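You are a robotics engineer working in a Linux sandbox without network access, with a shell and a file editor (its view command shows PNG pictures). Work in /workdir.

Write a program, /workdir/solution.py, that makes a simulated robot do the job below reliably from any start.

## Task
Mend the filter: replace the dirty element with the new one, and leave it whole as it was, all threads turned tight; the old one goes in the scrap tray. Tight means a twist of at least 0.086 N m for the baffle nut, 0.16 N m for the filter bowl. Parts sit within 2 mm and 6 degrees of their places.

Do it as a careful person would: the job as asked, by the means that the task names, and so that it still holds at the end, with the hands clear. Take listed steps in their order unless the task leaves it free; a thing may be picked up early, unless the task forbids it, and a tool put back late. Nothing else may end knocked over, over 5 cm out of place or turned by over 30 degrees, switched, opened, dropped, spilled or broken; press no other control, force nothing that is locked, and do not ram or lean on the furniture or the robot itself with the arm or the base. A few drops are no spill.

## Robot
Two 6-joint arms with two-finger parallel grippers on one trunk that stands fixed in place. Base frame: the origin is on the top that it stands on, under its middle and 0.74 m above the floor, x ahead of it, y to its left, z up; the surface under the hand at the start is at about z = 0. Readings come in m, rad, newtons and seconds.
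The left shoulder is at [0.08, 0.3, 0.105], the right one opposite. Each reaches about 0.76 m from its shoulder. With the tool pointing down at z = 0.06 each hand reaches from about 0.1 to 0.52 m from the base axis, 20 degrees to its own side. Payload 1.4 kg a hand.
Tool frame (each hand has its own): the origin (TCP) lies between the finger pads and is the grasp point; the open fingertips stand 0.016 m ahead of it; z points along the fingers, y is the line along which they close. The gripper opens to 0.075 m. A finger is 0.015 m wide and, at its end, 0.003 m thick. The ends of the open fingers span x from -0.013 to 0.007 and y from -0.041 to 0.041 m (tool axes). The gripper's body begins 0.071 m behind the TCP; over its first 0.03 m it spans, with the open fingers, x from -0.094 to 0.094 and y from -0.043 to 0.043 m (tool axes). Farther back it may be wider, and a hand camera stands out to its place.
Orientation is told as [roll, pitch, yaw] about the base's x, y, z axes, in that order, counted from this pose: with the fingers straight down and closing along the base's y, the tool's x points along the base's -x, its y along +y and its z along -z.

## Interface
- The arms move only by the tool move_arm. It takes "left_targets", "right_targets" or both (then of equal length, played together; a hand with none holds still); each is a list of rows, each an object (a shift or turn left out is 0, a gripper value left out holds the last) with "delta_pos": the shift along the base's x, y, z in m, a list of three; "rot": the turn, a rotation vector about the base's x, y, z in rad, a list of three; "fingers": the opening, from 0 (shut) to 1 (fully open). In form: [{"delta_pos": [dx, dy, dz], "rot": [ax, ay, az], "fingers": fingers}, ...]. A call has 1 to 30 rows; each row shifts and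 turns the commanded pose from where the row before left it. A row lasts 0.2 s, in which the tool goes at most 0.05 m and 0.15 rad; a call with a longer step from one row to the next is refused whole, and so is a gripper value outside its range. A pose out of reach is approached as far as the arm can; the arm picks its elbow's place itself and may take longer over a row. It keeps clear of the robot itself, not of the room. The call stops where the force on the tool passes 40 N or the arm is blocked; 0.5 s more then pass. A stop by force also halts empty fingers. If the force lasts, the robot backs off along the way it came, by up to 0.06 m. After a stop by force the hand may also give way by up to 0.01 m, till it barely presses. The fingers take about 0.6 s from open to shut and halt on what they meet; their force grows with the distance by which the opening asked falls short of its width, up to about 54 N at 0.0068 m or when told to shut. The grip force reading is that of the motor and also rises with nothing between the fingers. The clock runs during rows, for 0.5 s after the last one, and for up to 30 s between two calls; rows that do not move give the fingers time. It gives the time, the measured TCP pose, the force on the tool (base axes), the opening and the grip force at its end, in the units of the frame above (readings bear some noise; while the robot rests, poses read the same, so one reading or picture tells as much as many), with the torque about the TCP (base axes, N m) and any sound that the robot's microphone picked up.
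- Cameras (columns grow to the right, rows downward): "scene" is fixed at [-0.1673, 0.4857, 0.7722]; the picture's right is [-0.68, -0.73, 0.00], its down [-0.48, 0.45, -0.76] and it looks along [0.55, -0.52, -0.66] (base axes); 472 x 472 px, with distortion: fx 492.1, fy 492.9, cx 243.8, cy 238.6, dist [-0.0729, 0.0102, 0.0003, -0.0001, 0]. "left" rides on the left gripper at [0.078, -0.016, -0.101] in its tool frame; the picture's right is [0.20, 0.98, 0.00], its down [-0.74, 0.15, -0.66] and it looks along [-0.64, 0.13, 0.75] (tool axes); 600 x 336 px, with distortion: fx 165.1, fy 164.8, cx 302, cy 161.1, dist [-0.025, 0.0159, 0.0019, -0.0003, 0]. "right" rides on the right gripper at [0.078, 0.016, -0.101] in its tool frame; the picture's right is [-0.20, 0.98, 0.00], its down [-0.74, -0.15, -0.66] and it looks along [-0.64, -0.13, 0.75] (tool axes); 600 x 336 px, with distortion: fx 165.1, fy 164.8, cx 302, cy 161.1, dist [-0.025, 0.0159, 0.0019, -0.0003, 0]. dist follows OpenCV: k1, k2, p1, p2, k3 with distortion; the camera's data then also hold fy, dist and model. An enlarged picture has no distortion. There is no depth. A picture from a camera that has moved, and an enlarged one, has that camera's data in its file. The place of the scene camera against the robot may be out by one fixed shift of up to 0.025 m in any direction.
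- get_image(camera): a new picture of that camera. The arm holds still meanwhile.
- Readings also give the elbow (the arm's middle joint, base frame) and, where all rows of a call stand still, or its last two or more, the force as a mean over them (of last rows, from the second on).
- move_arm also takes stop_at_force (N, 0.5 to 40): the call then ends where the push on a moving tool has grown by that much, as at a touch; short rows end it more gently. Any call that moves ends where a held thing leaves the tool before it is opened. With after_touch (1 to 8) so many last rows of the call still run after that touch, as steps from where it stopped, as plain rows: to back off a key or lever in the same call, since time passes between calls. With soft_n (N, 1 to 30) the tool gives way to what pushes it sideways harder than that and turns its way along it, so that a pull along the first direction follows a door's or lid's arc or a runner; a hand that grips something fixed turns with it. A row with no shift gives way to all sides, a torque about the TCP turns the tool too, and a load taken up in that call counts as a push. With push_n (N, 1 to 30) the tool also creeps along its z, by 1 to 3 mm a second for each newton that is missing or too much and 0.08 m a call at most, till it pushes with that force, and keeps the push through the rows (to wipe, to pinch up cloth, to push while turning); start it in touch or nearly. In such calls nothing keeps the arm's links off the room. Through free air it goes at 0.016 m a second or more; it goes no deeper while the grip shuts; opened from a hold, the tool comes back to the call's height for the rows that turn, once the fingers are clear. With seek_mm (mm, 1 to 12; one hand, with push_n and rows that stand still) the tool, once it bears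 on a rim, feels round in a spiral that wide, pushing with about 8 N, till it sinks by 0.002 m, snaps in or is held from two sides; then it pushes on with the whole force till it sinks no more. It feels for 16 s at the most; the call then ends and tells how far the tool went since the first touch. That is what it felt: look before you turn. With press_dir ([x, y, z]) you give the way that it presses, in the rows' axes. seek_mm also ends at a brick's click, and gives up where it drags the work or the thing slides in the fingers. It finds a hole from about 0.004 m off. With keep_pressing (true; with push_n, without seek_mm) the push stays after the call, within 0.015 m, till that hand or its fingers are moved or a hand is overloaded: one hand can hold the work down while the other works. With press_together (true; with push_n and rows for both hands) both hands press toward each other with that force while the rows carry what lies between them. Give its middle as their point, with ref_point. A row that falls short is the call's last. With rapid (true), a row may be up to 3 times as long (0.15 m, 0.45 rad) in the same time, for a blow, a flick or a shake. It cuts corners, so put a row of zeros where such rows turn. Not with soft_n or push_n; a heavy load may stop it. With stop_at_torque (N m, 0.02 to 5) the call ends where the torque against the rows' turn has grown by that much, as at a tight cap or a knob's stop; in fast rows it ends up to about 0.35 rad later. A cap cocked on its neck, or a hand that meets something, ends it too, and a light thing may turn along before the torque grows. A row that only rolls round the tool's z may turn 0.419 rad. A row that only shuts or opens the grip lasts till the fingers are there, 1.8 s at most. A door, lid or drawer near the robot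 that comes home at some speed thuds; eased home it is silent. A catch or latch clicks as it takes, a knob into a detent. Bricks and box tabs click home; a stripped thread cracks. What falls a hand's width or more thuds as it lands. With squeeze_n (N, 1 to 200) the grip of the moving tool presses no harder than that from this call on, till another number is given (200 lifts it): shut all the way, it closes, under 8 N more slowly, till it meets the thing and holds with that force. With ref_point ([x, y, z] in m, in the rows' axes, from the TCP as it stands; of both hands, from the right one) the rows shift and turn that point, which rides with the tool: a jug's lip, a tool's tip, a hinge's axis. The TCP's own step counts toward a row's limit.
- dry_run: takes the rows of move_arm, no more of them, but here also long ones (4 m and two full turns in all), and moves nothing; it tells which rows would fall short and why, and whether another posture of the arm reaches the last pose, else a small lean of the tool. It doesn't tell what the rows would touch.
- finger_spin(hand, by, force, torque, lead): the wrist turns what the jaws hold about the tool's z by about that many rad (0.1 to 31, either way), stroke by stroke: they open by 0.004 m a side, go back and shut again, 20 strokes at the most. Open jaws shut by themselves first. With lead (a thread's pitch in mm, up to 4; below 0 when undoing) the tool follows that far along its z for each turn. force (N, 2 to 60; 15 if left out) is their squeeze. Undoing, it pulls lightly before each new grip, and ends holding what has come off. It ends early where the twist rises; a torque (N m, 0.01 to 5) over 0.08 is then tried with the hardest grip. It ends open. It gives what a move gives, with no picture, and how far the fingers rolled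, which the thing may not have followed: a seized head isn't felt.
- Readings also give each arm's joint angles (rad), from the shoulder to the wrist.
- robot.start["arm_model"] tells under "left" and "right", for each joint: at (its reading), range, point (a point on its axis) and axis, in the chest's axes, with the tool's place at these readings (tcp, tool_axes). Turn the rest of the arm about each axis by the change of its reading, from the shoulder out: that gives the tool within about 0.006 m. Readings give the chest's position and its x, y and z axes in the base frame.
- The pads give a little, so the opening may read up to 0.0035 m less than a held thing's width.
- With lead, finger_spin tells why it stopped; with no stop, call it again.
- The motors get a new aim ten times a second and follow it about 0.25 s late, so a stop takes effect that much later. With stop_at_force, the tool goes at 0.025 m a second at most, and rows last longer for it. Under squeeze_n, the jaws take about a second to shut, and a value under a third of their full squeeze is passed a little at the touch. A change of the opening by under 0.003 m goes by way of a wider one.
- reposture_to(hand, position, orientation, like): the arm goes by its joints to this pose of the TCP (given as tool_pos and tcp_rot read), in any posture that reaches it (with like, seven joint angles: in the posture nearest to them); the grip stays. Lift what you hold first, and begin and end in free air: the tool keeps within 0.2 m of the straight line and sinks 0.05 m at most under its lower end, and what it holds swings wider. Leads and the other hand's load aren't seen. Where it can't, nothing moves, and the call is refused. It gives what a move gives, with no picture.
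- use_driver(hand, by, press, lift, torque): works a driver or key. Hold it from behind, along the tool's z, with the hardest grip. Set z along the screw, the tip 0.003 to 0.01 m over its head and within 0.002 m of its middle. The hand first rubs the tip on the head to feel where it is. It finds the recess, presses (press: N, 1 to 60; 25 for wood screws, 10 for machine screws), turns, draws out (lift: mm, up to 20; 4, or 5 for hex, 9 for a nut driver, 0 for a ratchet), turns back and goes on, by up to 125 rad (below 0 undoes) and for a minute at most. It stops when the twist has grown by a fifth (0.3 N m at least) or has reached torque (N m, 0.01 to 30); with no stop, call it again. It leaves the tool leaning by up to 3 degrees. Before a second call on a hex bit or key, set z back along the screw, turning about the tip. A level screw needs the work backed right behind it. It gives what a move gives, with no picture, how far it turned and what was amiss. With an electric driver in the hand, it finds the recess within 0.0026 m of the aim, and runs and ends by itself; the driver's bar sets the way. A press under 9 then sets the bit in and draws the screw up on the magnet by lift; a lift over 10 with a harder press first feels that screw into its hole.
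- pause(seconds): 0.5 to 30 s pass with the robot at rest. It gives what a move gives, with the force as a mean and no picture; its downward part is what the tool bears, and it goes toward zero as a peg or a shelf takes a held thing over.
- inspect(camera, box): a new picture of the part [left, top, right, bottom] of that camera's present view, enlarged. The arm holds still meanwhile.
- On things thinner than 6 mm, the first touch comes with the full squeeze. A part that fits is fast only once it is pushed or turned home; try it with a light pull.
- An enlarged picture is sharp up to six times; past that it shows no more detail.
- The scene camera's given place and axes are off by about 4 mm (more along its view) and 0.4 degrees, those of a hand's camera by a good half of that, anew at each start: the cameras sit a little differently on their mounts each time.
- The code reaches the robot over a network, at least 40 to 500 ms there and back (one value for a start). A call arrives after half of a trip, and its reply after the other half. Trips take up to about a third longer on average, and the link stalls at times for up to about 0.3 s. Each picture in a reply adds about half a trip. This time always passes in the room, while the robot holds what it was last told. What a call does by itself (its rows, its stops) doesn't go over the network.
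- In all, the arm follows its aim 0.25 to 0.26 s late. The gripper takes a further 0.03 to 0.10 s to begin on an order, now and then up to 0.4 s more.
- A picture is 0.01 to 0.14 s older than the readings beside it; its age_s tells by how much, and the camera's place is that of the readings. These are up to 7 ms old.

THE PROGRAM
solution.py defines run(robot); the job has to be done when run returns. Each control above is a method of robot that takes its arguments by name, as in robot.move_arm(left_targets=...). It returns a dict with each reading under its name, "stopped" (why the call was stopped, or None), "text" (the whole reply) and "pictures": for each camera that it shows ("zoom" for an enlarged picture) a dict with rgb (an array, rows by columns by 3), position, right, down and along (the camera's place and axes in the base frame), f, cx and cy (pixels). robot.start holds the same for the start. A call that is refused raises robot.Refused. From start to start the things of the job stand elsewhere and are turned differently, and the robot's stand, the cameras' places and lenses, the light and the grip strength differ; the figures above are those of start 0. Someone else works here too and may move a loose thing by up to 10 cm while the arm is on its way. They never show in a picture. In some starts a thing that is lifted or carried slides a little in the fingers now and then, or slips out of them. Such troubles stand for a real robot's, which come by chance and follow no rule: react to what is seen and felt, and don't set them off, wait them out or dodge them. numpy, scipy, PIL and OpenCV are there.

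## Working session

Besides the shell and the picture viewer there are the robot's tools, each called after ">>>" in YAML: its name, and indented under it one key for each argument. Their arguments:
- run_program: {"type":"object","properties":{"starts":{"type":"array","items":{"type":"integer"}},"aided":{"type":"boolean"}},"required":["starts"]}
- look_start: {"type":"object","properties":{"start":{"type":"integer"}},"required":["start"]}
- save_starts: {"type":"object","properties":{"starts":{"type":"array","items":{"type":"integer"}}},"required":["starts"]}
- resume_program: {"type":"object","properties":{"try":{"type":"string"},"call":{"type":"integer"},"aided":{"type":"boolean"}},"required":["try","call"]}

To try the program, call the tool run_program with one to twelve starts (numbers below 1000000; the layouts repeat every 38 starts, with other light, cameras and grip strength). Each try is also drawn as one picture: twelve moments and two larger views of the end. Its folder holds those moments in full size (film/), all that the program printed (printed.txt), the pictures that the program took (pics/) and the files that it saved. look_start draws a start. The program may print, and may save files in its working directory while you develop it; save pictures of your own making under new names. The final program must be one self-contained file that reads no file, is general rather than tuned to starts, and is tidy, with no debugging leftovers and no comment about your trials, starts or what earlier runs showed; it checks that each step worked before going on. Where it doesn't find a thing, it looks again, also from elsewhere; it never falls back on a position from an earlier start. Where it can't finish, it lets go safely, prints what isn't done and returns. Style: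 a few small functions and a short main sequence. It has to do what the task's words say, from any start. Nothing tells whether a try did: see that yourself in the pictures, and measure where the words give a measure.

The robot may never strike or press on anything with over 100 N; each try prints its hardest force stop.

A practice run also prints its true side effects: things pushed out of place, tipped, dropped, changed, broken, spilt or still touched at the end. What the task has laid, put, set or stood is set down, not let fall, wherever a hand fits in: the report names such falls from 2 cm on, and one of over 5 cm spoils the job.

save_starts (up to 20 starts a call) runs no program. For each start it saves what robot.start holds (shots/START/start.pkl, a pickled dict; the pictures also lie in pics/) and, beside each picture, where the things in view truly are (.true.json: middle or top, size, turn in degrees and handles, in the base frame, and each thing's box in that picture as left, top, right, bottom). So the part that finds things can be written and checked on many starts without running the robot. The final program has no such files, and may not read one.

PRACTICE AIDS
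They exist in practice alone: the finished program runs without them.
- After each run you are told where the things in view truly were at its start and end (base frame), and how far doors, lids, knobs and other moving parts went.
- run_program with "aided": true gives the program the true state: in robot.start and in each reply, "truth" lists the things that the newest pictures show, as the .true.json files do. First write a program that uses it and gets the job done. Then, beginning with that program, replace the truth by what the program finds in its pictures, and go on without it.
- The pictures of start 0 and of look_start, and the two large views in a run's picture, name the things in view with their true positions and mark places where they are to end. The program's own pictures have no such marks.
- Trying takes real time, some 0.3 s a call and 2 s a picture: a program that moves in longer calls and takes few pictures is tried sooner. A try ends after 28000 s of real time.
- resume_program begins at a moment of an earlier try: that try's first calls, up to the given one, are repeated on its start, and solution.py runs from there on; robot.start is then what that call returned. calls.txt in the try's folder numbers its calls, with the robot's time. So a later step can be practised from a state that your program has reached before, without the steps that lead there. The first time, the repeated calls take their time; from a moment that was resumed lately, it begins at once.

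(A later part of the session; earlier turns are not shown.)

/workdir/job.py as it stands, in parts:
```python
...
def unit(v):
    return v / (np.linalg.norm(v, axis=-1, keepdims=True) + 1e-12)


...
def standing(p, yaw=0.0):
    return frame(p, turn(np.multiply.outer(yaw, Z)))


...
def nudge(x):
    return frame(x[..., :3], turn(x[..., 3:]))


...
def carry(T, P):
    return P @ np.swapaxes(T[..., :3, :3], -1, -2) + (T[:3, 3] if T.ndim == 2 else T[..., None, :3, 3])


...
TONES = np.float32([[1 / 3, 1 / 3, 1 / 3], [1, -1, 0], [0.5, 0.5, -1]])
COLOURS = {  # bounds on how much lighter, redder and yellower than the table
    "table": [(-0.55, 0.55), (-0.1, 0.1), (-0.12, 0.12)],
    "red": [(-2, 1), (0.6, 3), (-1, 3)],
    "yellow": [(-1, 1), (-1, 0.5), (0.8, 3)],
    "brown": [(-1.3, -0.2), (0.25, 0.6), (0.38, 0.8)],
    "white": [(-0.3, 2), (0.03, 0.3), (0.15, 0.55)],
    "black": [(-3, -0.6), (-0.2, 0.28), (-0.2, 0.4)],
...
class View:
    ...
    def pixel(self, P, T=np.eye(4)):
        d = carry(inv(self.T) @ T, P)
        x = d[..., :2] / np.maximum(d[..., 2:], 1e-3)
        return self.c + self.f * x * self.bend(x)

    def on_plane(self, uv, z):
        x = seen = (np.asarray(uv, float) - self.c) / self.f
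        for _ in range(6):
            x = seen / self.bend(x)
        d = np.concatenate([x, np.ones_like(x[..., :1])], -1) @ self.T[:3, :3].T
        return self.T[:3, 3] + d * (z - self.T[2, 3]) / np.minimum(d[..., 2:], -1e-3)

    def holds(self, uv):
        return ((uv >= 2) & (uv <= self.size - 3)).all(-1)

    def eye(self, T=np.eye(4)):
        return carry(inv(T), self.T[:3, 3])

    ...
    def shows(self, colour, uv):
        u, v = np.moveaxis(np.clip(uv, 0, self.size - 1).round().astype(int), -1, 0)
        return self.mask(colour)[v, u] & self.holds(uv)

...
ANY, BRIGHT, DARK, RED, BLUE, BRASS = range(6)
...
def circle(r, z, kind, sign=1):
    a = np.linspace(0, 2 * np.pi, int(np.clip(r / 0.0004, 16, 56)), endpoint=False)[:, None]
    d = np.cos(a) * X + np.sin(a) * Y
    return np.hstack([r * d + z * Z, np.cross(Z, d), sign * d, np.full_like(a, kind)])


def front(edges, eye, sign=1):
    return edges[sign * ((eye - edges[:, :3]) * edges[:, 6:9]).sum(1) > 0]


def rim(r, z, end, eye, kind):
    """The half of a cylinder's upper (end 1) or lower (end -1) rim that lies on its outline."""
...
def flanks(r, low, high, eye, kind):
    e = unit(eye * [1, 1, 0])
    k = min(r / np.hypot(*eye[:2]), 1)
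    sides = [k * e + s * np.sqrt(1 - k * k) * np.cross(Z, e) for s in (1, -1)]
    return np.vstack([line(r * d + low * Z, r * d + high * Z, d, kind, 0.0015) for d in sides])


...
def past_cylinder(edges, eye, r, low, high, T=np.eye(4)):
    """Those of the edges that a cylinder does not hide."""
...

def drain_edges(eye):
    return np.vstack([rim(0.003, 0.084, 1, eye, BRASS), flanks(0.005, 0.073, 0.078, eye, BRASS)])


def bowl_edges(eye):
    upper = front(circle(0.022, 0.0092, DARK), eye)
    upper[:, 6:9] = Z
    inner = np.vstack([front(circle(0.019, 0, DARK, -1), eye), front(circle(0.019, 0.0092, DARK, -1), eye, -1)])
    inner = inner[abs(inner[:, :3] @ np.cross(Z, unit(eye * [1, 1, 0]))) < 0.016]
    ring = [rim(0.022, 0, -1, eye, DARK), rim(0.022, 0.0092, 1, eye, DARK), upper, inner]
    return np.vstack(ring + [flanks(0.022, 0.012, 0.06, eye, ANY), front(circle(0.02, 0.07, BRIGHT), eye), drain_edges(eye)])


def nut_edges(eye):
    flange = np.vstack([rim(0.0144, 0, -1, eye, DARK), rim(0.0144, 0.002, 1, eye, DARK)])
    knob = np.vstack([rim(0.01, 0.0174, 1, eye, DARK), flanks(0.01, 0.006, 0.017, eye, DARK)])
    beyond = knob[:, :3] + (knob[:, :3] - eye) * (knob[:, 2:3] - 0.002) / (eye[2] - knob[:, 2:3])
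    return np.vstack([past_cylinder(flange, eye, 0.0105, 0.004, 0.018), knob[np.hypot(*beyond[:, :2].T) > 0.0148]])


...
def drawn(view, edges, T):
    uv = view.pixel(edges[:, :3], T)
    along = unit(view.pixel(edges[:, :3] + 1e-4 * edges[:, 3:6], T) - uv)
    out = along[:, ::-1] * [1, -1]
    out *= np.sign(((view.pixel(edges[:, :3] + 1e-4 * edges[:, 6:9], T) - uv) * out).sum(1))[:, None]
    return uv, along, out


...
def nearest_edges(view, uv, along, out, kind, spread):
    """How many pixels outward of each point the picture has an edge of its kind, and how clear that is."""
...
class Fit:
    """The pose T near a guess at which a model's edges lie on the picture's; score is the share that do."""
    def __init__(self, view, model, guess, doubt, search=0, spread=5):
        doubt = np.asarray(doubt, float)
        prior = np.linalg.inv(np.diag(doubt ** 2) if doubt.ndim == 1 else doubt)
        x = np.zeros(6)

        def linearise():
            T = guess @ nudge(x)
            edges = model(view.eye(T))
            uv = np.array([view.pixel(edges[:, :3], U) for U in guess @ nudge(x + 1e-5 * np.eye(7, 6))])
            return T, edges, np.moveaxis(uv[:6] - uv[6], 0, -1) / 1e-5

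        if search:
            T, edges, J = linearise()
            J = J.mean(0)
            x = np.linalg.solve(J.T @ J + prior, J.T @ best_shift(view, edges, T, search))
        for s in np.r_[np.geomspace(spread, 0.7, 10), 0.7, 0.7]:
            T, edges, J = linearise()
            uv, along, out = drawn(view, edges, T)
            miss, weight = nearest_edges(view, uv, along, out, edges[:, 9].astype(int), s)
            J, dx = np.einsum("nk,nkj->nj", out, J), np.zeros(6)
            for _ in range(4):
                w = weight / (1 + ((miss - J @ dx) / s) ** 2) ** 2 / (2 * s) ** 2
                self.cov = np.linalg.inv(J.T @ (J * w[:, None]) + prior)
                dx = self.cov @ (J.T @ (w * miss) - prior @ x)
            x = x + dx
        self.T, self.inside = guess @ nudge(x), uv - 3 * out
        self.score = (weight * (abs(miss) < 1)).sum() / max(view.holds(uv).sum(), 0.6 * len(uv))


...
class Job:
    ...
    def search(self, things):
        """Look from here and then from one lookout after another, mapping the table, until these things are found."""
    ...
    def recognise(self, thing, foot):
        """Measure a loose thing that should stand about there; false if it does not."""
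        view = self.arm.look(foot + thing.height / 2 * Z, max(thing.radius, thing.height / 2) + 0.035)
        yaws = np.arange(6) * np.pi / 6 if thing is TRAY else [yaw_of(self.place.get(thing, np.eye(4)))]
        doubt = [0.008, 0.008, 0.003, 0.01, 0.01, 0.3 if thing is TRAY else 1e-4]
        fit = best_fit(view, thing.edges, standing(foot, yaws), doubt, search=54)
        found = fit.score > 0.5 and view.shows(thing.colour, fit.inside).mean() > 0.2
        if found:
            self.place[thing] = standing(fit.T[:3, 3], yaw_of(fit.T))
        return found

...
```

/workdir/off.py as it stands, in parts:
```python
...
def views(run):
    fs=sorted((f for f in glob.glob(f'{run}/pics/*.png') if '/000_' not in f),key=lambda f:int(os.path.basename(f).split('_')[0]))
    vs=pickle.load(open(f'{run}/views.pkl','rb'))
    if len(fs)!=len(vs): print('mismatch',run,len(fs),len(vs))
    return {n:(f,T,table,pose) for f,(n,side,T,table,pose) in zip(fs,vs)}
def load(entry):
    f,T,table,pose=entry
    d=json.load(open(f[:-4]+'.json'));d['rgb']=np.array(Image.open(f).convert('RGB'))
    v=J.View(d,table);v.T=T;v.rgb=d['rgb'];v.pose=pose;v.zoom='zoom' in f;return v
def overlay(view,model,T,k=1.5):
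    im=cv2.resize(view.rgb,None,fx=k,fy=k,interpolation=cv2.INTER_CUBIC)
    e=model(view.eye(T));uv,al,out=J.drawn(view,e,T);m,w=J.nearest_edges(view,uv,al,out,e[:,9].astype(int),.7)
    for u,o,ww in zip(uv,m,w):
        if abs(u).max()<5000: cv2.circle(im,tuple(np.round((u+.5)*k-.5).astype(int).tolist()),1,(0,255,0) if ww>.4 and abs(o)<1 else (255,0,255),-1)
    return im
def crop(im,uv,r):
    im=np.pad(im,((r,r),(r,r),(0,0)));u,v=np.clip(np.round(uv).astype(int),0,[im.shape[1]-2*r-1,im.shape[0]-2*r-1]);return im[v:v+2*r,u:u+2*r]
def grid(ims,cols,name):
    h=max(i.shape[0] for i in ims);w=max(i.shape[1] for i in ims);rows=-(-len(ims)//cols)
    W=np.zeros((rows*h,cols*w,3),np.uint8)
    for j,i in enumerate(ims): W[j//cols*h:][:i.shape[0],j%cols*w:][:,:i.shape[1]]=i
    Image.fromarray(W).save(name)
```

View /tmp/a.png

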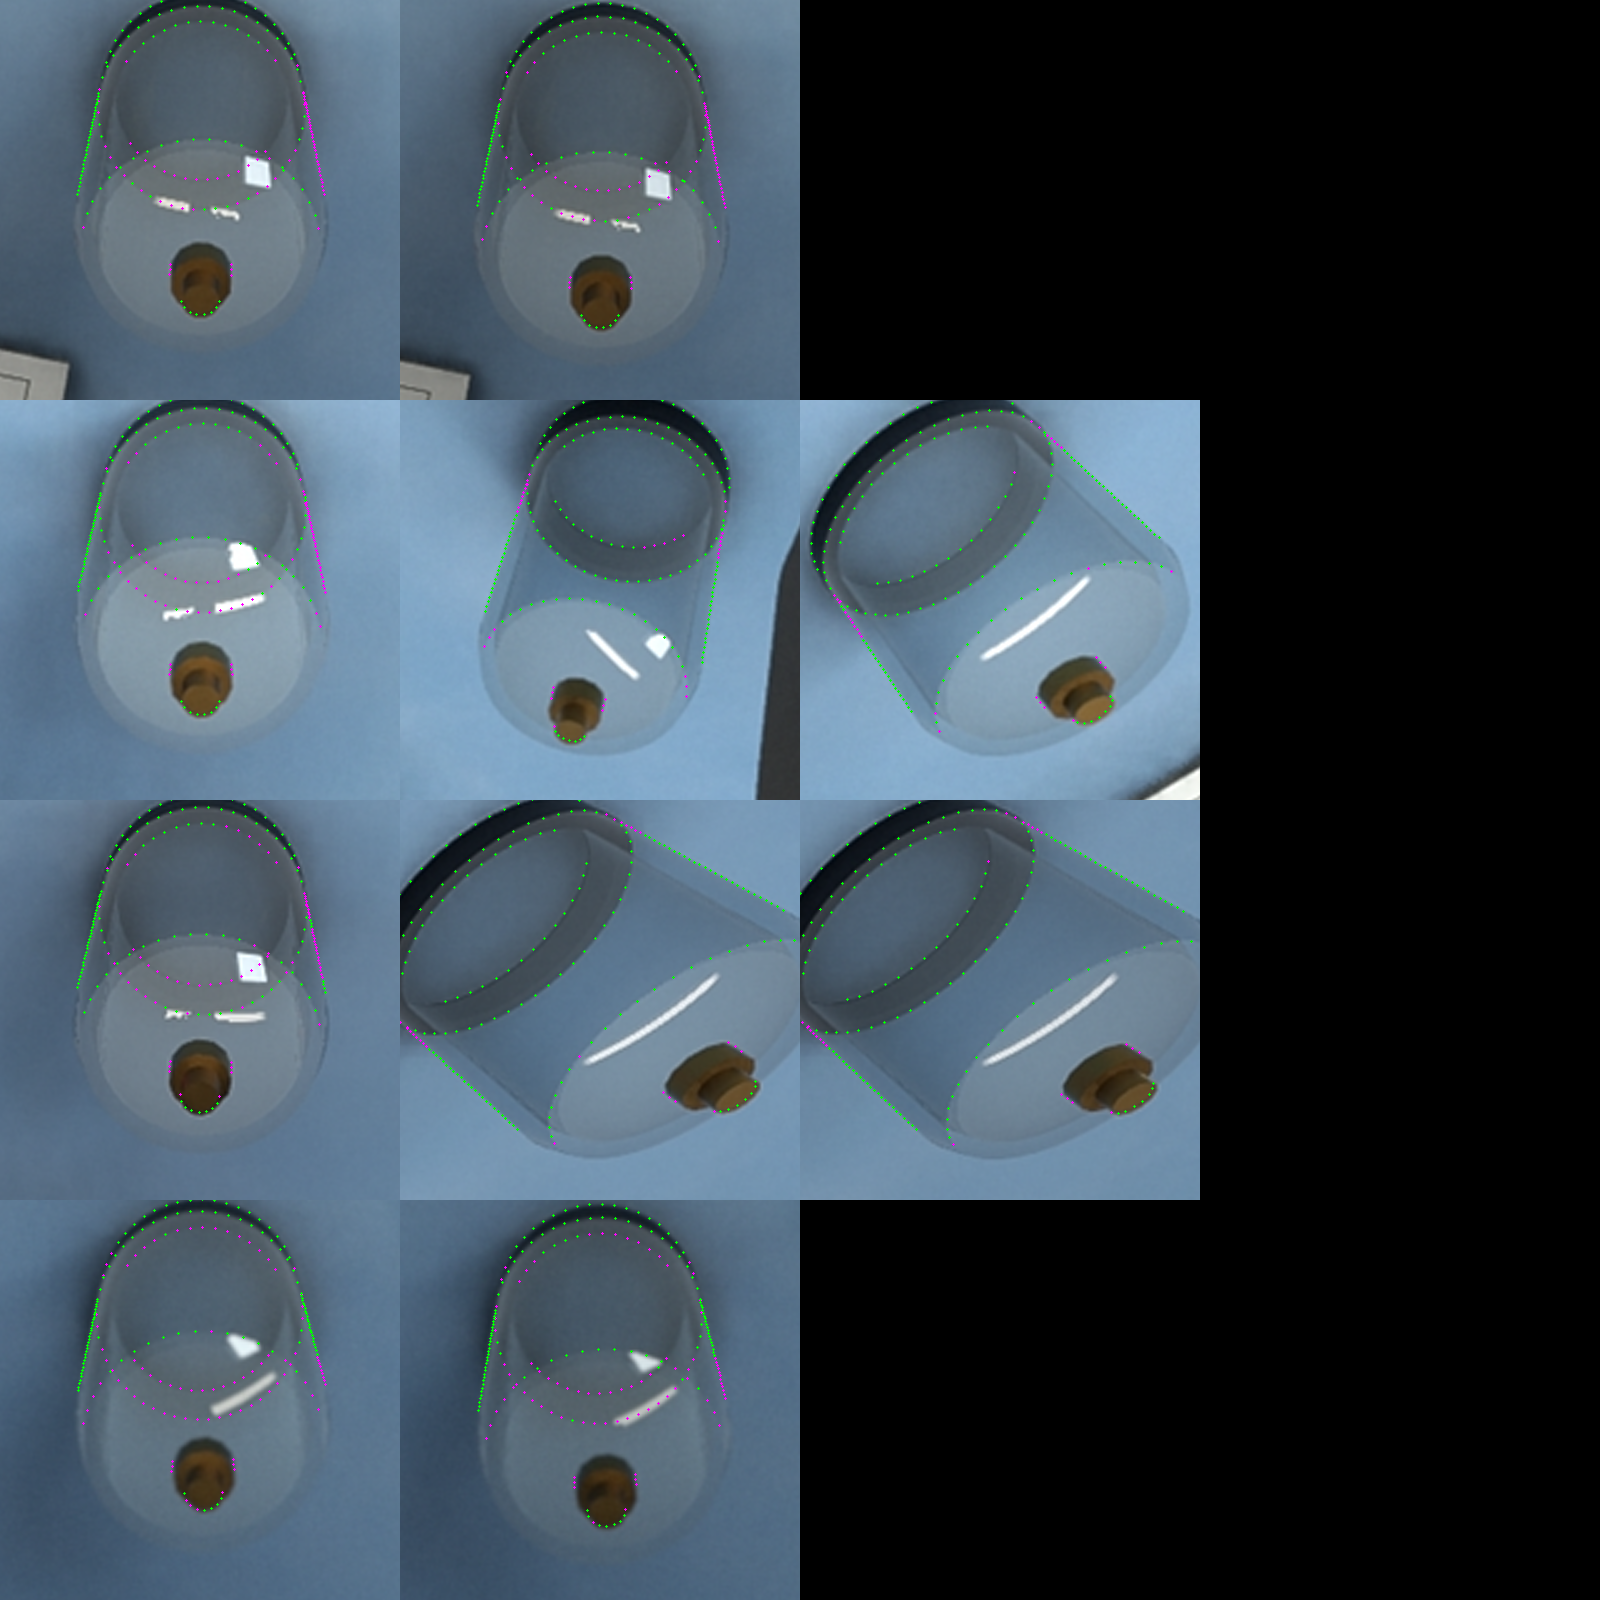

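```bash
cd /workdir && cat > t6.py <<'EOF'
from off import *
import pickle
data=[]
for s,n in [(12,98),(17,118),(22,111),(4,99),(29,86),(37,104)]:
    run=f'runs/020_start{s}';V=views(run)
    l=[x for x in open(run+'/log.txt') if x.startswith(f'[{n} ') and 'est' in x][0]
    foot=np.array(eval(re.search(r'est (\[.*?\])',l)[1]))/1000*[1,1,0]
    v=load(V[n]);fit=J.Fit(v,J.bowl_edges,J.standing(foot),[.008,.008,.003,.01,.01,1e-4],search=54)
    data.append((run,n,fit.T))
    for m in [m for m in sorted(V) if m>=n][:32]:
        w=load(V[m]);uv=w.pixel(J.carry(fit.T,.079*J.Z))
        if not w.holds(uv): continue
        t=cv2.blur(w.log,(3,3))@J.TONES.T-w.table
        r=25 if w.zoom else 7
        c=crop(t,uv,r).reshape(-1,3);k=c[:,2]>c[:,2].max()-.15
        print(s,m,'Z' if w.zoom else 'W',np.linalg.norm(w.eye()-J.carry(fit.T,.079*J.Z)).round(2),c[k].mean(0),k.sum())
pickle.dump(data,open('/tmp/bowls.pkl','wb'))
EOF
python t6.py | awk '{print}' | head -110
```

```text
12 98 Z 0.17 [-0.768  0.425  0.785] 171
12 103 Z 0.16 [-0.815  0.42   0.773] 176
12 104 W 0.16 [-0.826  0.394  0.704] 21
12 109 W 0.32 [0.247 0.153 0.53 ] 34
12 112 W 0.26 [-0.685  0.296  0.534] 18
12 113 Z 0.26 [-0.735  0.374  0.701] 170
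12 115 W 0.22 [0.167 0.407 0.837] 34
12 120 W 0.42 [-0.857  0.112  0.126] 196
12 121 Z 0.42 [-0.972  0.112  0.119] 2500
12 125 W 0.24 [-0.627  0.265  0.453] 17
12 130 W 0.3 [-0.277  0.191  0.292] 20
12 135 W 0.29 [-0.682  0.287  0.539] 16
12 146 Z 0.16 [-0.814  0.416  0.767] 148
12 147 W 0.16 [-0.811  0.362  0.641] 28
17 118 Z 0.16 [-0.729  0.437  0.817] 177
17 123 Z 0.16 [-0.713  0.435  0.806] 185
17 124 W 0.16 [-0.695  0.394  0.692] 26
17 127 W 0.23 [0.093 0.369 0.766] 33
17 130 W 0.25 [-0.738  0.293  0.522] 24
17 135 W 0.31 [-0.679  0.214  0.33 ] 21
17 137 W 0.23 [-0.822  0.295  0.506] 22
17 138 Z 0.23 [-0.728  0.415  0.773] 224
17 140 W 0.3 [-0.681  0.174  0.274] 16
17 143 Z 0.3 [-0.871  0.379  0.714] 148
17 150 W 0.42 [-0.809  0.087  0.106] 196
17 160 W 0.28 [-0.816  0.35   0.649] 19
17 161 Z 0.28 [-0.722  0.395  0.756] 198
17 164 Z 0.16 [-0.739  0.437  0.803] 239
22 111 Z 0.16 [-0.727  0.433  0.785] 154
22 116 Z 0.16 [-0.844  0.424  0.77 ] 144
22 117 W 0.16 [-0.829  0.369  0.624] 29
22 122 W 0.23 [-0.347  0.389  0.658] 15
22 127 W 0.25 [-0.573  0.295  0.508] 14
22 132 W 0.28 [-0.492  0.26   0.417] 14
22 136 W 0.23 [-0.382  0.43   0.781] 25
22 138 W 0.33 [0.324 0.15  0.484] 3
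22 145 W 0.38 [-0.664  0.123  0.148] 196
22 155 W 0.3 [-0.657  0.363  0.689] 30
4 99 Z 0.16 [-0.655  0.443  0.818] 149
4 104 Z 0.16 [-0.779  0.432  0.793] 126
4 105 W 0.16 [-0.803  0.349  0.609] 24
4 107 W 0.22 [-0.441  0.375  0.634] 19
4 111 W 0.26 [-0.621  0.207  0.308] 20
4 114 W 0.29 [-0.457  0.21   0.282] 22
4 116 W 0.23 [-0.482  0.398  0.696] 23
4 119 W 0.31 [-0.454  0.176  0.239] 24
4 128 W 0.41 [-0.798  0.167  0.219] 196
4 141 Z 0.16 [-0.129 -0.007 -0.016] 2500
4 142 W 0.16 [-0.172 -0.005 -0.014] 196
4 144 W 0.22 [-0.117  0.017  0.009] 196
4 149 W 0.26 [-0.042 -0.006 -0.015] 196
29 86 Z 0.16 [-0.725  0.403  0.77 ] 218
29 91 Z 0.16 [-0.658  0.404  0.789] 168
29 92 W 0.16 [-0.702  0.367  0.686] 28
29 97 W 0.3 [-0.487  0.154  0.207] 173
29 99 W 0.24 [-0.51   0.364  0.667] 19
29 101 W 0.22 [0.402 0.157 0.605] 48
29 106 W 0.39 [-0.118  0.17   0.442] 7
29 111 W 0.23 [-0.521  0.328  0.586] 16
29 116 W 0.28 [-0.56   0.23   0.383] 12
29 118 W 0.26 [-0.579  0.332  0.63 ] 15
29 129 Z 0.16 [-0.722  0.417  0.812] 153
29 130 W 0.16 [-0.677  0.379  0.689] 25
29 135 W 0.3 [-0.504  0.151  0.207] 182
29 137 W 0.24 [-0.603  0.337  0.622] 19
37 104 Z 0.16 [-0.669  0.436  0.827] 129
37 109 Z 0.16 [-0.635  0.431  0.812] 180
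37 110 W 0.16 [-0.812  0.353  0.615] 37
37 112 Z 0.16 [-0.631  0.42   0.785] 149
37 114 W 0.22 [0.003 0.409 0.814] 38
37 119 W 0.27 [-0.732  0.308  0.554] 13
37 124 W 0.32 [-0.552  0.229  0.395] 17
37 129 W 0.26 [-0.538  0.32   0.583] 13
37 132 W 0.3 [-0.569  0.195  0.338] 13
37 139 W 0.42 [-0.541  0.141  0.189] 196
```

```bash
cd /workdir && python - <<'EOF'
s=open('job.py').read()
old=s[s.index('def drain_edges'):s.index('def nut_edges')]
new='''def drain_edges(eye):
    collar = np.vstack([rim(0.0045, 0.073, -1, eye, BRASS), flanks(0.0045, 0.073, 0.078, eye, BRASS)])
    return np.vstack([rim(0.003, 0.084, 1, eye, BRASS), collar])


def bowl_edges(eye):
    """The dark ring at the foot of the clear bowl, as far as the dome does not veil it; its flanks, dome and drain."""
    upper = front(circle(0.022, 0.0092, DARK), eye)
    upper[:, 6:9] = Z
    inner = np.vstack([front(circle(0.019, 0, DARK, -1), eye), front(circle(0.019, 0.0092, DARK, -1), eye, -1)])
    inner = inner[abs(inner[:, :3] @ np.cross(Z, unit(eye * [1, 1, 0]))) < 0.016]
    ring = np.vstack([rim(0.022, 0, -1, eye, DARK), rim(0.022, 0.0092, 1, eye, DARK), upper, inner])
    glass = [flanks(0.022, 0.012, 0.06, eye, ANY)[::3], front(circle(0.02, 0.07, BRIGHT), eye)]
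    return np.vstack([past_cylinder(ring, eye, 0.021, 0.07, 0.074), *glass, drain_edges(eye)])


'''
open('job.py','w').write(s.replace(old,new))
EOF
cat > t7.py <<'EOF'
from off import *
data=pickle.load(open('/tmp/bowls.pkl','rb'))
J.COLOURS['brass']=[(-1.3,-.15),(.2,.6),(.35,.95)]
ims=[];res=[];bad=[]
for run,n,T in data:
    V=views(run)
    for m in [m for m in sorted(V) if m>=n][:60]:
        w=load(V[m])
        if not w.zoom: continue
        uv=w.pixel(J.carry(T,.04*J.Z))
        if (abs(uv-[300,168])<[200,100]).all() and not(run.endswith('t4') and m>140):
            f=J.Fit(w,J.bowl_edges,T,[.008,.008,.003,.01,.01,1e-4],search=54)
            e=J.bowl_edges(w.eye(f.T));k=e[:,9]==5
            u,al,out=J.drawn(w,e,f.T);miss,wt=J.nearest_edges(w,u,al,out,e[:,9].astype(int),1.5)
            print(run[-2:],m,round(f.score,2),w.shows('brass',f.inside[k]).mean().round(2),(f.T[:3,3]-T[:3,3])*1e3,miss[k].round(1))
            if len(ims)<8: ims.append(crop(overlay(w,J.bowl_edges,f.T,2),w.pixel(J.carry(f.T,.045*J.Z))*2,200))
        elif m%2:
            c=w.on_plane([300,168],.04)*[1,1,0]
            f=J.Fit(w,J.bowl_edges,J.standing(c),[.008,.008,.003,.01,.01,1e-4],search=54)
            e=J.bowl_edges(w.eye(f.T));k=e[:,9]==5
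            bad.append((round(f.score,2),w.shows('brass',f.inside[k]).mean().round(2)))
print(np.array(sorted(bad)[::-1][:12]).T)
grid(ims,4,'/tmp/a.png')
EOF
python t7.py
```

```text
12 98 0.62 0.73 [ 0.013  0.082 -0.069] [-0.  -0.  -0.2 -0.4  0.4  0.3 -0.4 -0.2 -3.4 -4.8 -2.6 -2.6 -2.5 -2.6 -4.8 -2.7 -1.6 -0.8 -0.5 -1.7 -1.2 -0.5]
12 103 0.62 0.68 [ 1.062 -0.284 -0.356] [-0.1  0.  -0.1 -0.3  0.4  0.2 -0.5 -0.3 -3.3 -2.5 -2.4 -2.5 -2.6 -2.7 -4.8 -2.9 -1.9 -1.  -0.5 -1.2 -1.  -0.2]
12 146 0.62 0.73 [ 0.99   0.576 -0.631] [ 0.1  0.1 -0.1 -0.4  0.1  0.2 -0.5 -0.3 -2.7 -2.6 -2.4 -2.6 -2.5 -2.5 -2.7 -3.  -1.6 -1.1 -0.6 -1.7 -1.1 -0.5]
12 186 0.62 0.68 [ 0.632  0.732 -0.664] [-0.  -0.  -0.2 -0.3  0.2  0.2 -0.5 -0.2 -3.1 -4.8 -2.4 -2.6 -2.7 -2.7 -3.1 -3.7 -1.8 -1.1 -0.6 -2.  -1.2 -0.5]
17 118 0.64 0.73 [ 0.062  0.005 -0.294] [ 0.  -0.1 -0.4  0.5  0.  -0.6 -0.4 -0.  -2.9 -4.8 -2.6 -2.5 -2.6 -2.9 -4.8 -3.2 -1.9 -1.2 -0.5 -1.6 -1.  -0.2]
17 123 0.63 0.73 [ 1.404 -0.291 -0.776] [-0.  -0.2 -0.2  0.9  0.4 -0.4 -0.4 -0.1 -2.6 -4.8 -2.8 -2.7 -2.8 -3.  -4.8 -3.4 -1.7 -1.  -0.5 -1.7 -0.7 -0.4]
17 143 0.73 0.59 [ 4.05  -1.097 -0.085] [-0.4  0.   0.1  0.  -0.3 -0.8 -1.3 -0.9 -1.8 -2.6 -3.1 -3.4 -3.4 -3.3 -3.1 -2.7 -1.5 -1.2 -0.9 -1.3 -1.  -0.6]
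17 161 0.73 0.64 [ 4.011 -2.908  0.131] [ 0.2  0.2  0.3 -0.1 -0.6 -1.8 -1.1 -0.4 -0.  -2.3 -2.8 -3.2 -3.4 -3.5 -3.3 -3.3 -2.  -1.6 -1.2 -1.2 -0.6 -0.1]
17 164 0.63 0.73 [ 1.819  0.233 -0.69 ] [-0.  -0.1 -0.2  0.7  0.7 -0.5 -0.4 -0.1 -2.2 -4.6 -4.8 -2.7 -2.8 -4.8 -4.8 -3.  -1.6 -0.9 -0.5 -1.4 -0.6 -0.3]
17 182 0.71 0.64 [ 4.691 -0.266  0.278] [-0.3 -0.   0.1  0.1 -0.1 -0.6 -1.3 -0.9 -2.3 -2.9 -3.2 -3.4 -3.5 -3.4 -3.1 -2.8 -2.  -1.6 -1.1 -1.5 -1.  -0.6]
17 201 0.74 0.59 [ 3.84  -1.646  0.179] [ 0.2  0.2  0.2 -0.1 -0.6 -1.5 -0.9 -0.3  0.  -2.4 -2.8 -3.1 -3.4 -3.5 -3.3 -3.  -1.9 -1.5 -1.1 -1.2 -0.7 -0.1]
22 111 0.63 0.73 [ 0.123  0.044 -0.591] [-0.3 -0.1 -0.3 -0.2  1.4  1.9 -0.2 -0.5 -0.3 -4.1 -4.8 -2.7 -2.8 -2.7 -2.8 -4.8 -2.1 -1.3 -0.6 -1.8 -1.  -0.6]
22 116 0.61 0.68 [ 1.188  0.607 -0.863] [-0.  -0.1 -0.4 -0.1  1.6 -1.5 -0.5 -0.6 -0.2 -1.9 -2.3 -2.6 -2.6 -2.6 -2.5 -4.8 -2.  -1.2 -0.8 -1.5 -1.  -0.5]
22 156 0.77 0.64 [ 3.541  0.61  -0.934] [ 0.3  0.4  0.5  0.5 -0.4 -1.5 -0.5 -0.  -1.8 -2.6 -3.2 -3.4 -3.7 -3.6 -3.6 -3.4 -1.5 -1.  -0.8 -0.4 -0.1 -0.1]
22 159 0.64 0.77 [ 1.849  0.861 -0.662] [-0.1 -0.2 -0.3  0.1  1.6  0.3 -0.3 -0.2 -2.7 -4.2 -4.8 -2.6 -2.6 -4.8 -3.8 -1.8 -1.1 -0.7 -0.1 -1.2 -0.5  0. ]
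t4 99 0.55 0.73 [ 0.135 -0.162 -0.756] [-0.3 -0.4 -0.   2.3  0.9 -0.7 -1.1 -0.6 -0.3 -3.8 -4.8 -4.8 -4.8 -4.8  4.6 -3.9 -2.4 -1.5 -1.1 -1.6 -1.  -0.2]
t4 104 0.55 0.73 [ 1.562 -1.572 -0.716] [-0.1 -0.1  0.1  1.9  0.3 -1.  -1.2 -0.7 -0.3 -3.1  3.9 -3.6 -3.7 -4.  -4.8 -4.8 -3.  -2.2 -1.7 -1.5 -1.  -0.3]Traceback (most recent call last):
  File "/workdir/t7.py", line 21, in <module>
    bad.append((round(f.score,2),w.shows('brass',f.inside[k]).mean().round(2)))
                                                 ~~~~~~~~^^^
IndexError: boolean index did not match indexed array along axis 0; size of axis is 167 but size of corresponding boolean axis is 168
```

```bash
cd /workdir && python - <<'EOF'
s=open('job.py').read()
s=s.replace("rim(0.0045, 0.073, -1, eye, BRASS), flanks(0.0045, 0.073, 0.078, eye, BRASS)","rim(0.0043, 0.0742, -1, eye, BRASS), flanks(0.0043, 0.0742, 0.078, eye, BRASS)")
s=s.replace("self.T, self.inside = guess @ nudge(x), uv - 3 * out","self.T, self.coloured = guess @ nudge(x), (uv - 3 * out)[edges[:, 9] == edges[:, 9].max()]")
s=s.replace("fit.inside","fit.coloured")
s=s.replace('''    "white":''','''    "brass": [(-1.3, -0.15), (0.2, 0.6), (0.35, 0.95)],
    "white":''')
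open('job.py','w').write(s)
s=open('t7.py').read()
s=s.replace("f.inside[k]","f.coloured").replace(",miss[k].round(1))",",miss[k].round(1)[8:] if m<120 else '')")
open('t7.py','w').write(s)
EOF
python t7.py
```

```text
12 98 0.66 1.0 [-0.027  0.076  0.094] [-1.9 -4.  -0.9 -0.6 -0.6 -0.9 -3.9 -1.5 -0.5  0.  -0.8 -0. ]
12 103 0.64 0.95 [ 1.022 -0.289 -0.199] [-1.6 -4.  -0.7 -0.5 -0.6 -1.  -3.7 -1.6 -0.6  0.  -0.5  0.3]
12 146 0.67 0.8 [ 0.962  0.569 -0.525] 
12 186 0.67 1.0 [ 0.599  0.727 -0.542] 
17 118 0.67 1.0 [ 0.031  0.011 -0.164] [-1.6 -3.7 -0.9 -0.6 -0.7 -1.2 -3.5 -1.7 -0.7 -0.  -0.6  0.3]
17 123 0.66 1.0 [ 1.381 -0.285 -0.677] 
17 143 0.74 0.95 [ 4.029 -1.118 -0.041] 
17 161 0.76 0.95 [ 4.021 -2.912  0.121] 
17 164 0.63 1.0 [ 1.808  0.233 -0.636] 
17 182 0.73 1.0 [ 4.677 -0.277  0.306] 
17 201 0.77 0.8 [ 3.845 -1.652  0.175] 
22 111 0.66 0.95 [ 0.097  0.045 -0.479] [-0.4 -2.8 -4.3 -0.9 -0.9 -0.9 -4.6 -3.2 -1.  -0.1 -0.5 -0.1]
22 116 0.66 0.95 [ 1.144  0.61  -0.679] [-0.4 -3.6 -0.7 -0.7 -0.7 -0.7 -0.9 -3.3 -0.8 -0.3 -0.6 -0.1]
22 156 0.79 1.0 [ 3.467  0.586 -0.84 ] 
22 159 0.67 1.0 [ 1.831  0.863 -0.578] 
t4 99 0.58 0.9 [ 0.123 -0.165 -0.716] [-0.4 -2.2 -3.7 -4.6 -4.8 -4.4 -3.4 -2.5 -0.9 -0.4 -0.6 -0.1]
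t4 104 0.56 0.85 [ 1.556 -1.573 -0.707] [-0.3 -2.1 -4.1 -1.8 -1.9 -2.6 -4.5 -3.7 -1.7 -1.3 -0.6 -0.1]
29 86 0.65 0.8 [-0.021  0.114 -0.1  ] [-1.8 -3.3 -1.1 -0.6 -0.7 -0.9 -3.2 -1.5 -0.4  0.4 -0.8 -0. ]
29 91 0.65 0.85 [ 1.298  1.241 -0.579] [-1.9 -3.8 -0.8 -0.6 -0.7 -0.7 -4.  -1.8 -0.6  0.1 -0.8  0. ]
29 129 0.66 0.8 [ 0.602  1.205 -0.621] 
29 165 0.65 0.8 [ 0.656  1.337 -0.783] 
37 104 0.68 1.0 [ 0.032 -0.011 -0.172] [-1.3 -3.4 -0.1 -0.2 -0.2 -0.3 -3.6 -1.6 -0.5  0.1 -0.2  0.2]
37 109 0.69 1.0 [ 1.691  0.248 -0.048] [-1.  -2.9 -0.2 -0.1 -0.2 -0.3 -3.7 -2.  -0.7  0.1 -0.1  0.5]
37 155 0.69 0.9 [ 2.339 -1.794  0.225] 
[[0.28 0.26 0.25 0.23 0.23 0.23 0.23 0.23 0.22 0.22 0.22 0.21]
 [0.   0.15 0.   0.   0.   0.   0.   0.   0.15 0.   0.   0.4 ]]
```

```bash
cd /workdir && cat runs/020_start4/printed.txt | cut -c1-200 | head; ls runs/020_start4; grep -n "travel\|true\|SETBACK" runs/020_start4/log.txt | sed -n 8,60p | cut -c1-190
```

```text
Setback with the filter bowl: the filter bowl does not stand where it was put
Setback with the filter bowl: the filter bowl is not to be seen
Setback with the filter bowl: the filter bowl is not to be seen
Setback with the filter bowl: the filter bowl is not to be seen
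Setback with the filter bowl: the filter bowl is not to be seen
FAILED Setback('too many setbacks with the filter bowl') t 317 call 249
calls.txt
ck_0.pkl
ck_1.pkl
ck_2.pkl
film
film.png
log.txt
map.png
ov
pics
printed.txt
solution.py
views.pkl
28:[43 48] recognise new element False  est None true ([0.308, 0.078, 0.014], -46.0, 0, 43)
30:[44 48] recognise scrap tray False  est None true ([0.24, -0.116, 0.015], 26.0, 0, 44)
31:[45 52] travel  tcp [265.8, -289.2, 197.0] roll -0.51 lean 15 gap 0.075 F [0.7, 0.1, 0.0] Mz 0.03 
33:[47 52] recognise new element True  est [310.1, 83.3, 12.6] true ([0.308, 0.078, 0.014], -46.0, 0, 47)
35:[48 52] recognise scrap tray True  est [248.2, -96.8, 13.7] true ([0.24, -0.116, 0.015], 26.0, 0, 48)
37:[48 52] side right axis [373.1, -118.0, 0.0] true ([0.368, -0.125, 0.074], -90.0, 0, 48)
39:[50 55] travel  tcp [372.3, -119.6, 150.2] roll 0.00 lean 17 gap 0.075 F [-6.1, -4.1, -5.3] Mz 0.03 
44:[57 65] travel  tcp [318.4, -240.5, 89.5] roll -0.31 lean 17 gap 0.0512 F [-1.4, 0.9, 1.5] Mz -0.07 foot-axis [-52.6, -122.1, 45.5] 
46:[58 65] see_load   est [319.3, -240.2, 73.3] true ([0.314, -0.246, 0.074], -108.0, 0, 58) held [12.8, 0.1, 44.4] [-17.1, -0.1]
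48:[63 70] recognise bowl guard True  est [319.3, -240.5, 29.8] true ([0.314, -0.247, 0.03], -108.0, 0, 63)
51:[65 74] travel  tcp [372.5, -116.6, 152.4] roll -1.90 lean 0 gap 0.0694 F [-3.9, -3.0, -2.6] Mz 0.06 
69:[93 129] travel  tcp [317.9, -357.0, 79.5] roll -0.76 lean 0 gap 0.0431 F [-0.8, 1.4, 1.8] Mz -0.02 foot-axis [-52.9, -239.8, 45.5] 
71:[94 129] see_load   est [319.7, -357.3, 86.6] true ([0.314, -0.364, 0.088], -93.0, 1, 94) held [-2.8, -0.1, 34.9] [1.3, 0.3]
73:[99 134] recognise filter bowl False  est [319.6, -360.4, 42.0] true ([0.314, -0.368, 0.042], -92.0, 0, 99)
74:[99 134] SETBACK in set_down the filter bowl does not stand where it was put tcp [320.7, -360.1, 117.9] roll -0.76 lean 1 gap 0.0691 F [-2.2, 0.8, -3.1] Mz 0.05
76:[103 137] travel  tcp [316.6, -360.0, 119.0] roll -0.75 lean 0 gap 0.0691 F [6.9, -0.2, 1.4] Mz -0.09 
78:[104 137] recognise filter bowl False  est [319.6, -360.4, 42.0] true ([0.314, -0.368, 0.042], -92.0, 0, 104)
79:[106 141] travel  tcp [299.0, -333.2, 198.4] roll 0.88 lean 14 gap 0.0691 F [2.5, -0.3, 2.8] Mz -0.07 
81:[108 141] recognise filter bowl False  est [319.6, -360.4, 42.0] true ([0.314, -0.368, 0.042], -92.0, 0, 108)
83:[109 141] recognise filter bowl False  est [319.6, -360.4, 42.0] true ([0.314, -0.368, 0.042], -92.0, 0, 109)
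84:[110 145] travel  tcp [262.9, -290.3, 192.9] roll -0.50 lean 14 gap 0.0691 F [-1.0, -0.8, -1.7] Mz 0.08 
86:[112 145] recognise filter bowl False  est [319.6, -360.4, 42.0] true ([0.314, -0.368, 0.042], -92.0, 0, 112)
87:[113 148] travel  tcp [298.7, -251.0, 204.6] roll -1.92 lean 13 gap 0.0691 F [1.7, 0.1, 2.1] Mz 0.06 
88:[115 150] travel  tcp [244.3, -407.0, 195.9] roll -1.90 lean 13 gap 0.0691 F [-0.6, 2.8, -1.8] Mz -0.09 
90:[117 150] recognise filter bowl False  est [319.6, -360.4, 42.0] true ([0.314, -0.368, 0.042], -92.0, 0, 117)
91:[118 155] travel  tcp [223.0, -481.6, 196.6] roll 0.16 lean 13 gap 0.0691 F [-1.6, 1.5, -1.9] Mz -0.1 
93:[120 155] recognise filter bowl False  est [319.6, -360.4, 42.0] true ([0.314, -0.368, 0.042], -92.0, 0, 120)
95:[121 155] recognise filter bowl False  est [319.6, -360.4, 42.0] true ([0.314, -0.368, 0.042], -92.0, 0, 121)
96:[122 158] travel  tcp [234.9, -176.1, 195.0] roll 0.89 lean 14 gap 0.0691 F [1.1, -0.4, 0.0] Mz 0.1 
98:[124 158] recognise filter bowl False  est [319.6, -360.4, 42.0] true ([0.314, -0.368, 0.042], -92.0, 0, 124)
100:[125 158] recognise filter bowl False  est [319.6, -360.4, 42.0] true ([0.314, -0.368, 0.042], -92.0, 0, 125)
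102:[126 158] recognise filter bowl False  est [319.6, -360.4, 42.0] true ([0.314, -0.368, 0.042], -92.0, 0, 126)
103:[127 164] travel  tcp [210.7, -107.1, 204.1] roll -1.22 lean 12 gap 0.0691 F [-0.7, 0.2, 0.7] Mz 0.05 
104:[129 168] travel  tcp [144.7, -116.2, 195.0] roll 0.60 lean 14 gap 0.0691 F [1.1, 2.8, 2.1] Mz -0.09 
106:[131 168] recognise filter bowl False  est [319.6, -360.4, 42.0] true ([0.314, -0.368, 0.042], -92.0, 0, 131)
108:[132 168] recognise filter bowl False  est [319.6, -360.4, 42.0] true ([0.314, -0.368, 0.042], -92.0, 0, 132)
110:[133 168] recognise filter bowl False  est [319.6, -360.4, 42.0] true ([0.314, -0.368, 0.042], -92.0, 0, 133)
111:[134 173] travel  tcp [157.5, -472.5, 189.8] roll -1.62 lean 13 gap 0.0691 F [0.1, 2.2, -1.8] Mz -0.09 
112:[136 178] travel  tcp [303.6, -337.2, 198.3] roll 0.89 lean 13 gap 0.0691 F [0.1, -1.5, -0.2] Mz -0.06 
113:[136 178] SETBACK in search the filter bowl is not to be seen tcp [303.6, -337.2, 198.3] roll 0.89 lean 13 gap 0.0691 F [0.1, -1.5, -0.2] Mz -0.06
115:[140 183] travel  tcp [316.5, -359.9, 117.6] roll -0.75 lean 0 gap 0.0691 F [0.0, 0.5, 1.7] Mz 0.08 
117:[141 183] recognise filter bowl False  est [319.6, -360.4, 42.0] true ([0.26, -0.391, 0.042], -92.0, 0, 141)
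118:[143 188] travel  tcp [300.4, -335.5, 198.4] roll 0.87 lean 14 gap 0.0691 F [2.5, -0.7, 2.9] Mz -0.05 
120:[145 188] recognise filter bowl False  est [319.6, -360.4, 42.0] true ([0.26, -0.391, 0.042], -92.0, 0, 145)
122:[146 188] recognise filter bowl False  est [319.6, -360.4, 42.0] true ([0.26, -0.391, 0.042], -92.0, 0, 146)
124:[147 188] recognise filter bowl False  est [319.6, -360.4, 42.0] true ([0.26, -0.391, 0.042], -92.0, 0, 147)
125:[148 192] travel  tcp [261.6, -292.0, 192.9] roll -0.50 lean 13 gap 0.0691 F [-0.6, -1.0, -2.1] Mz 0.08 
127:[150 192] recognise filter bowl False  est [319.6, -360.4, 42.0] true ([0.26, -0.391, 0.042], -92.0, 0, 150)
128:[151 195] travel  tcp [298.7, -247.8, 206.1] roll -1.92 lean 13 gap 0.0691 F [0.2, -0.9, 1.0] Mz 0.08 
129:[153 197] travel  tcp [245.1, -407.9, 197.8] roll -1.90 lean 14 gap 0.0691 F [1.0, -0.1, 1.7] Mz -0.05 
131:[155 197] recognise filter bowl False  est [319.6, -360.4, 42.0] true ([0.26, -0.391, 0.042], -92.0, 0, 155)
132:[156 202] travel  tcp [224.0, -482.9, 197.1] roll 0.17 lean 13 gap 0.0691 F [0.0, 1.7, 0.9] Mz -0.12 
134:[158 202] recognise filter bowl False  est [319.6, -360.4, 42.0] true ([0.26, -0.391, 0.042], -92.0, 0, 158)
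```

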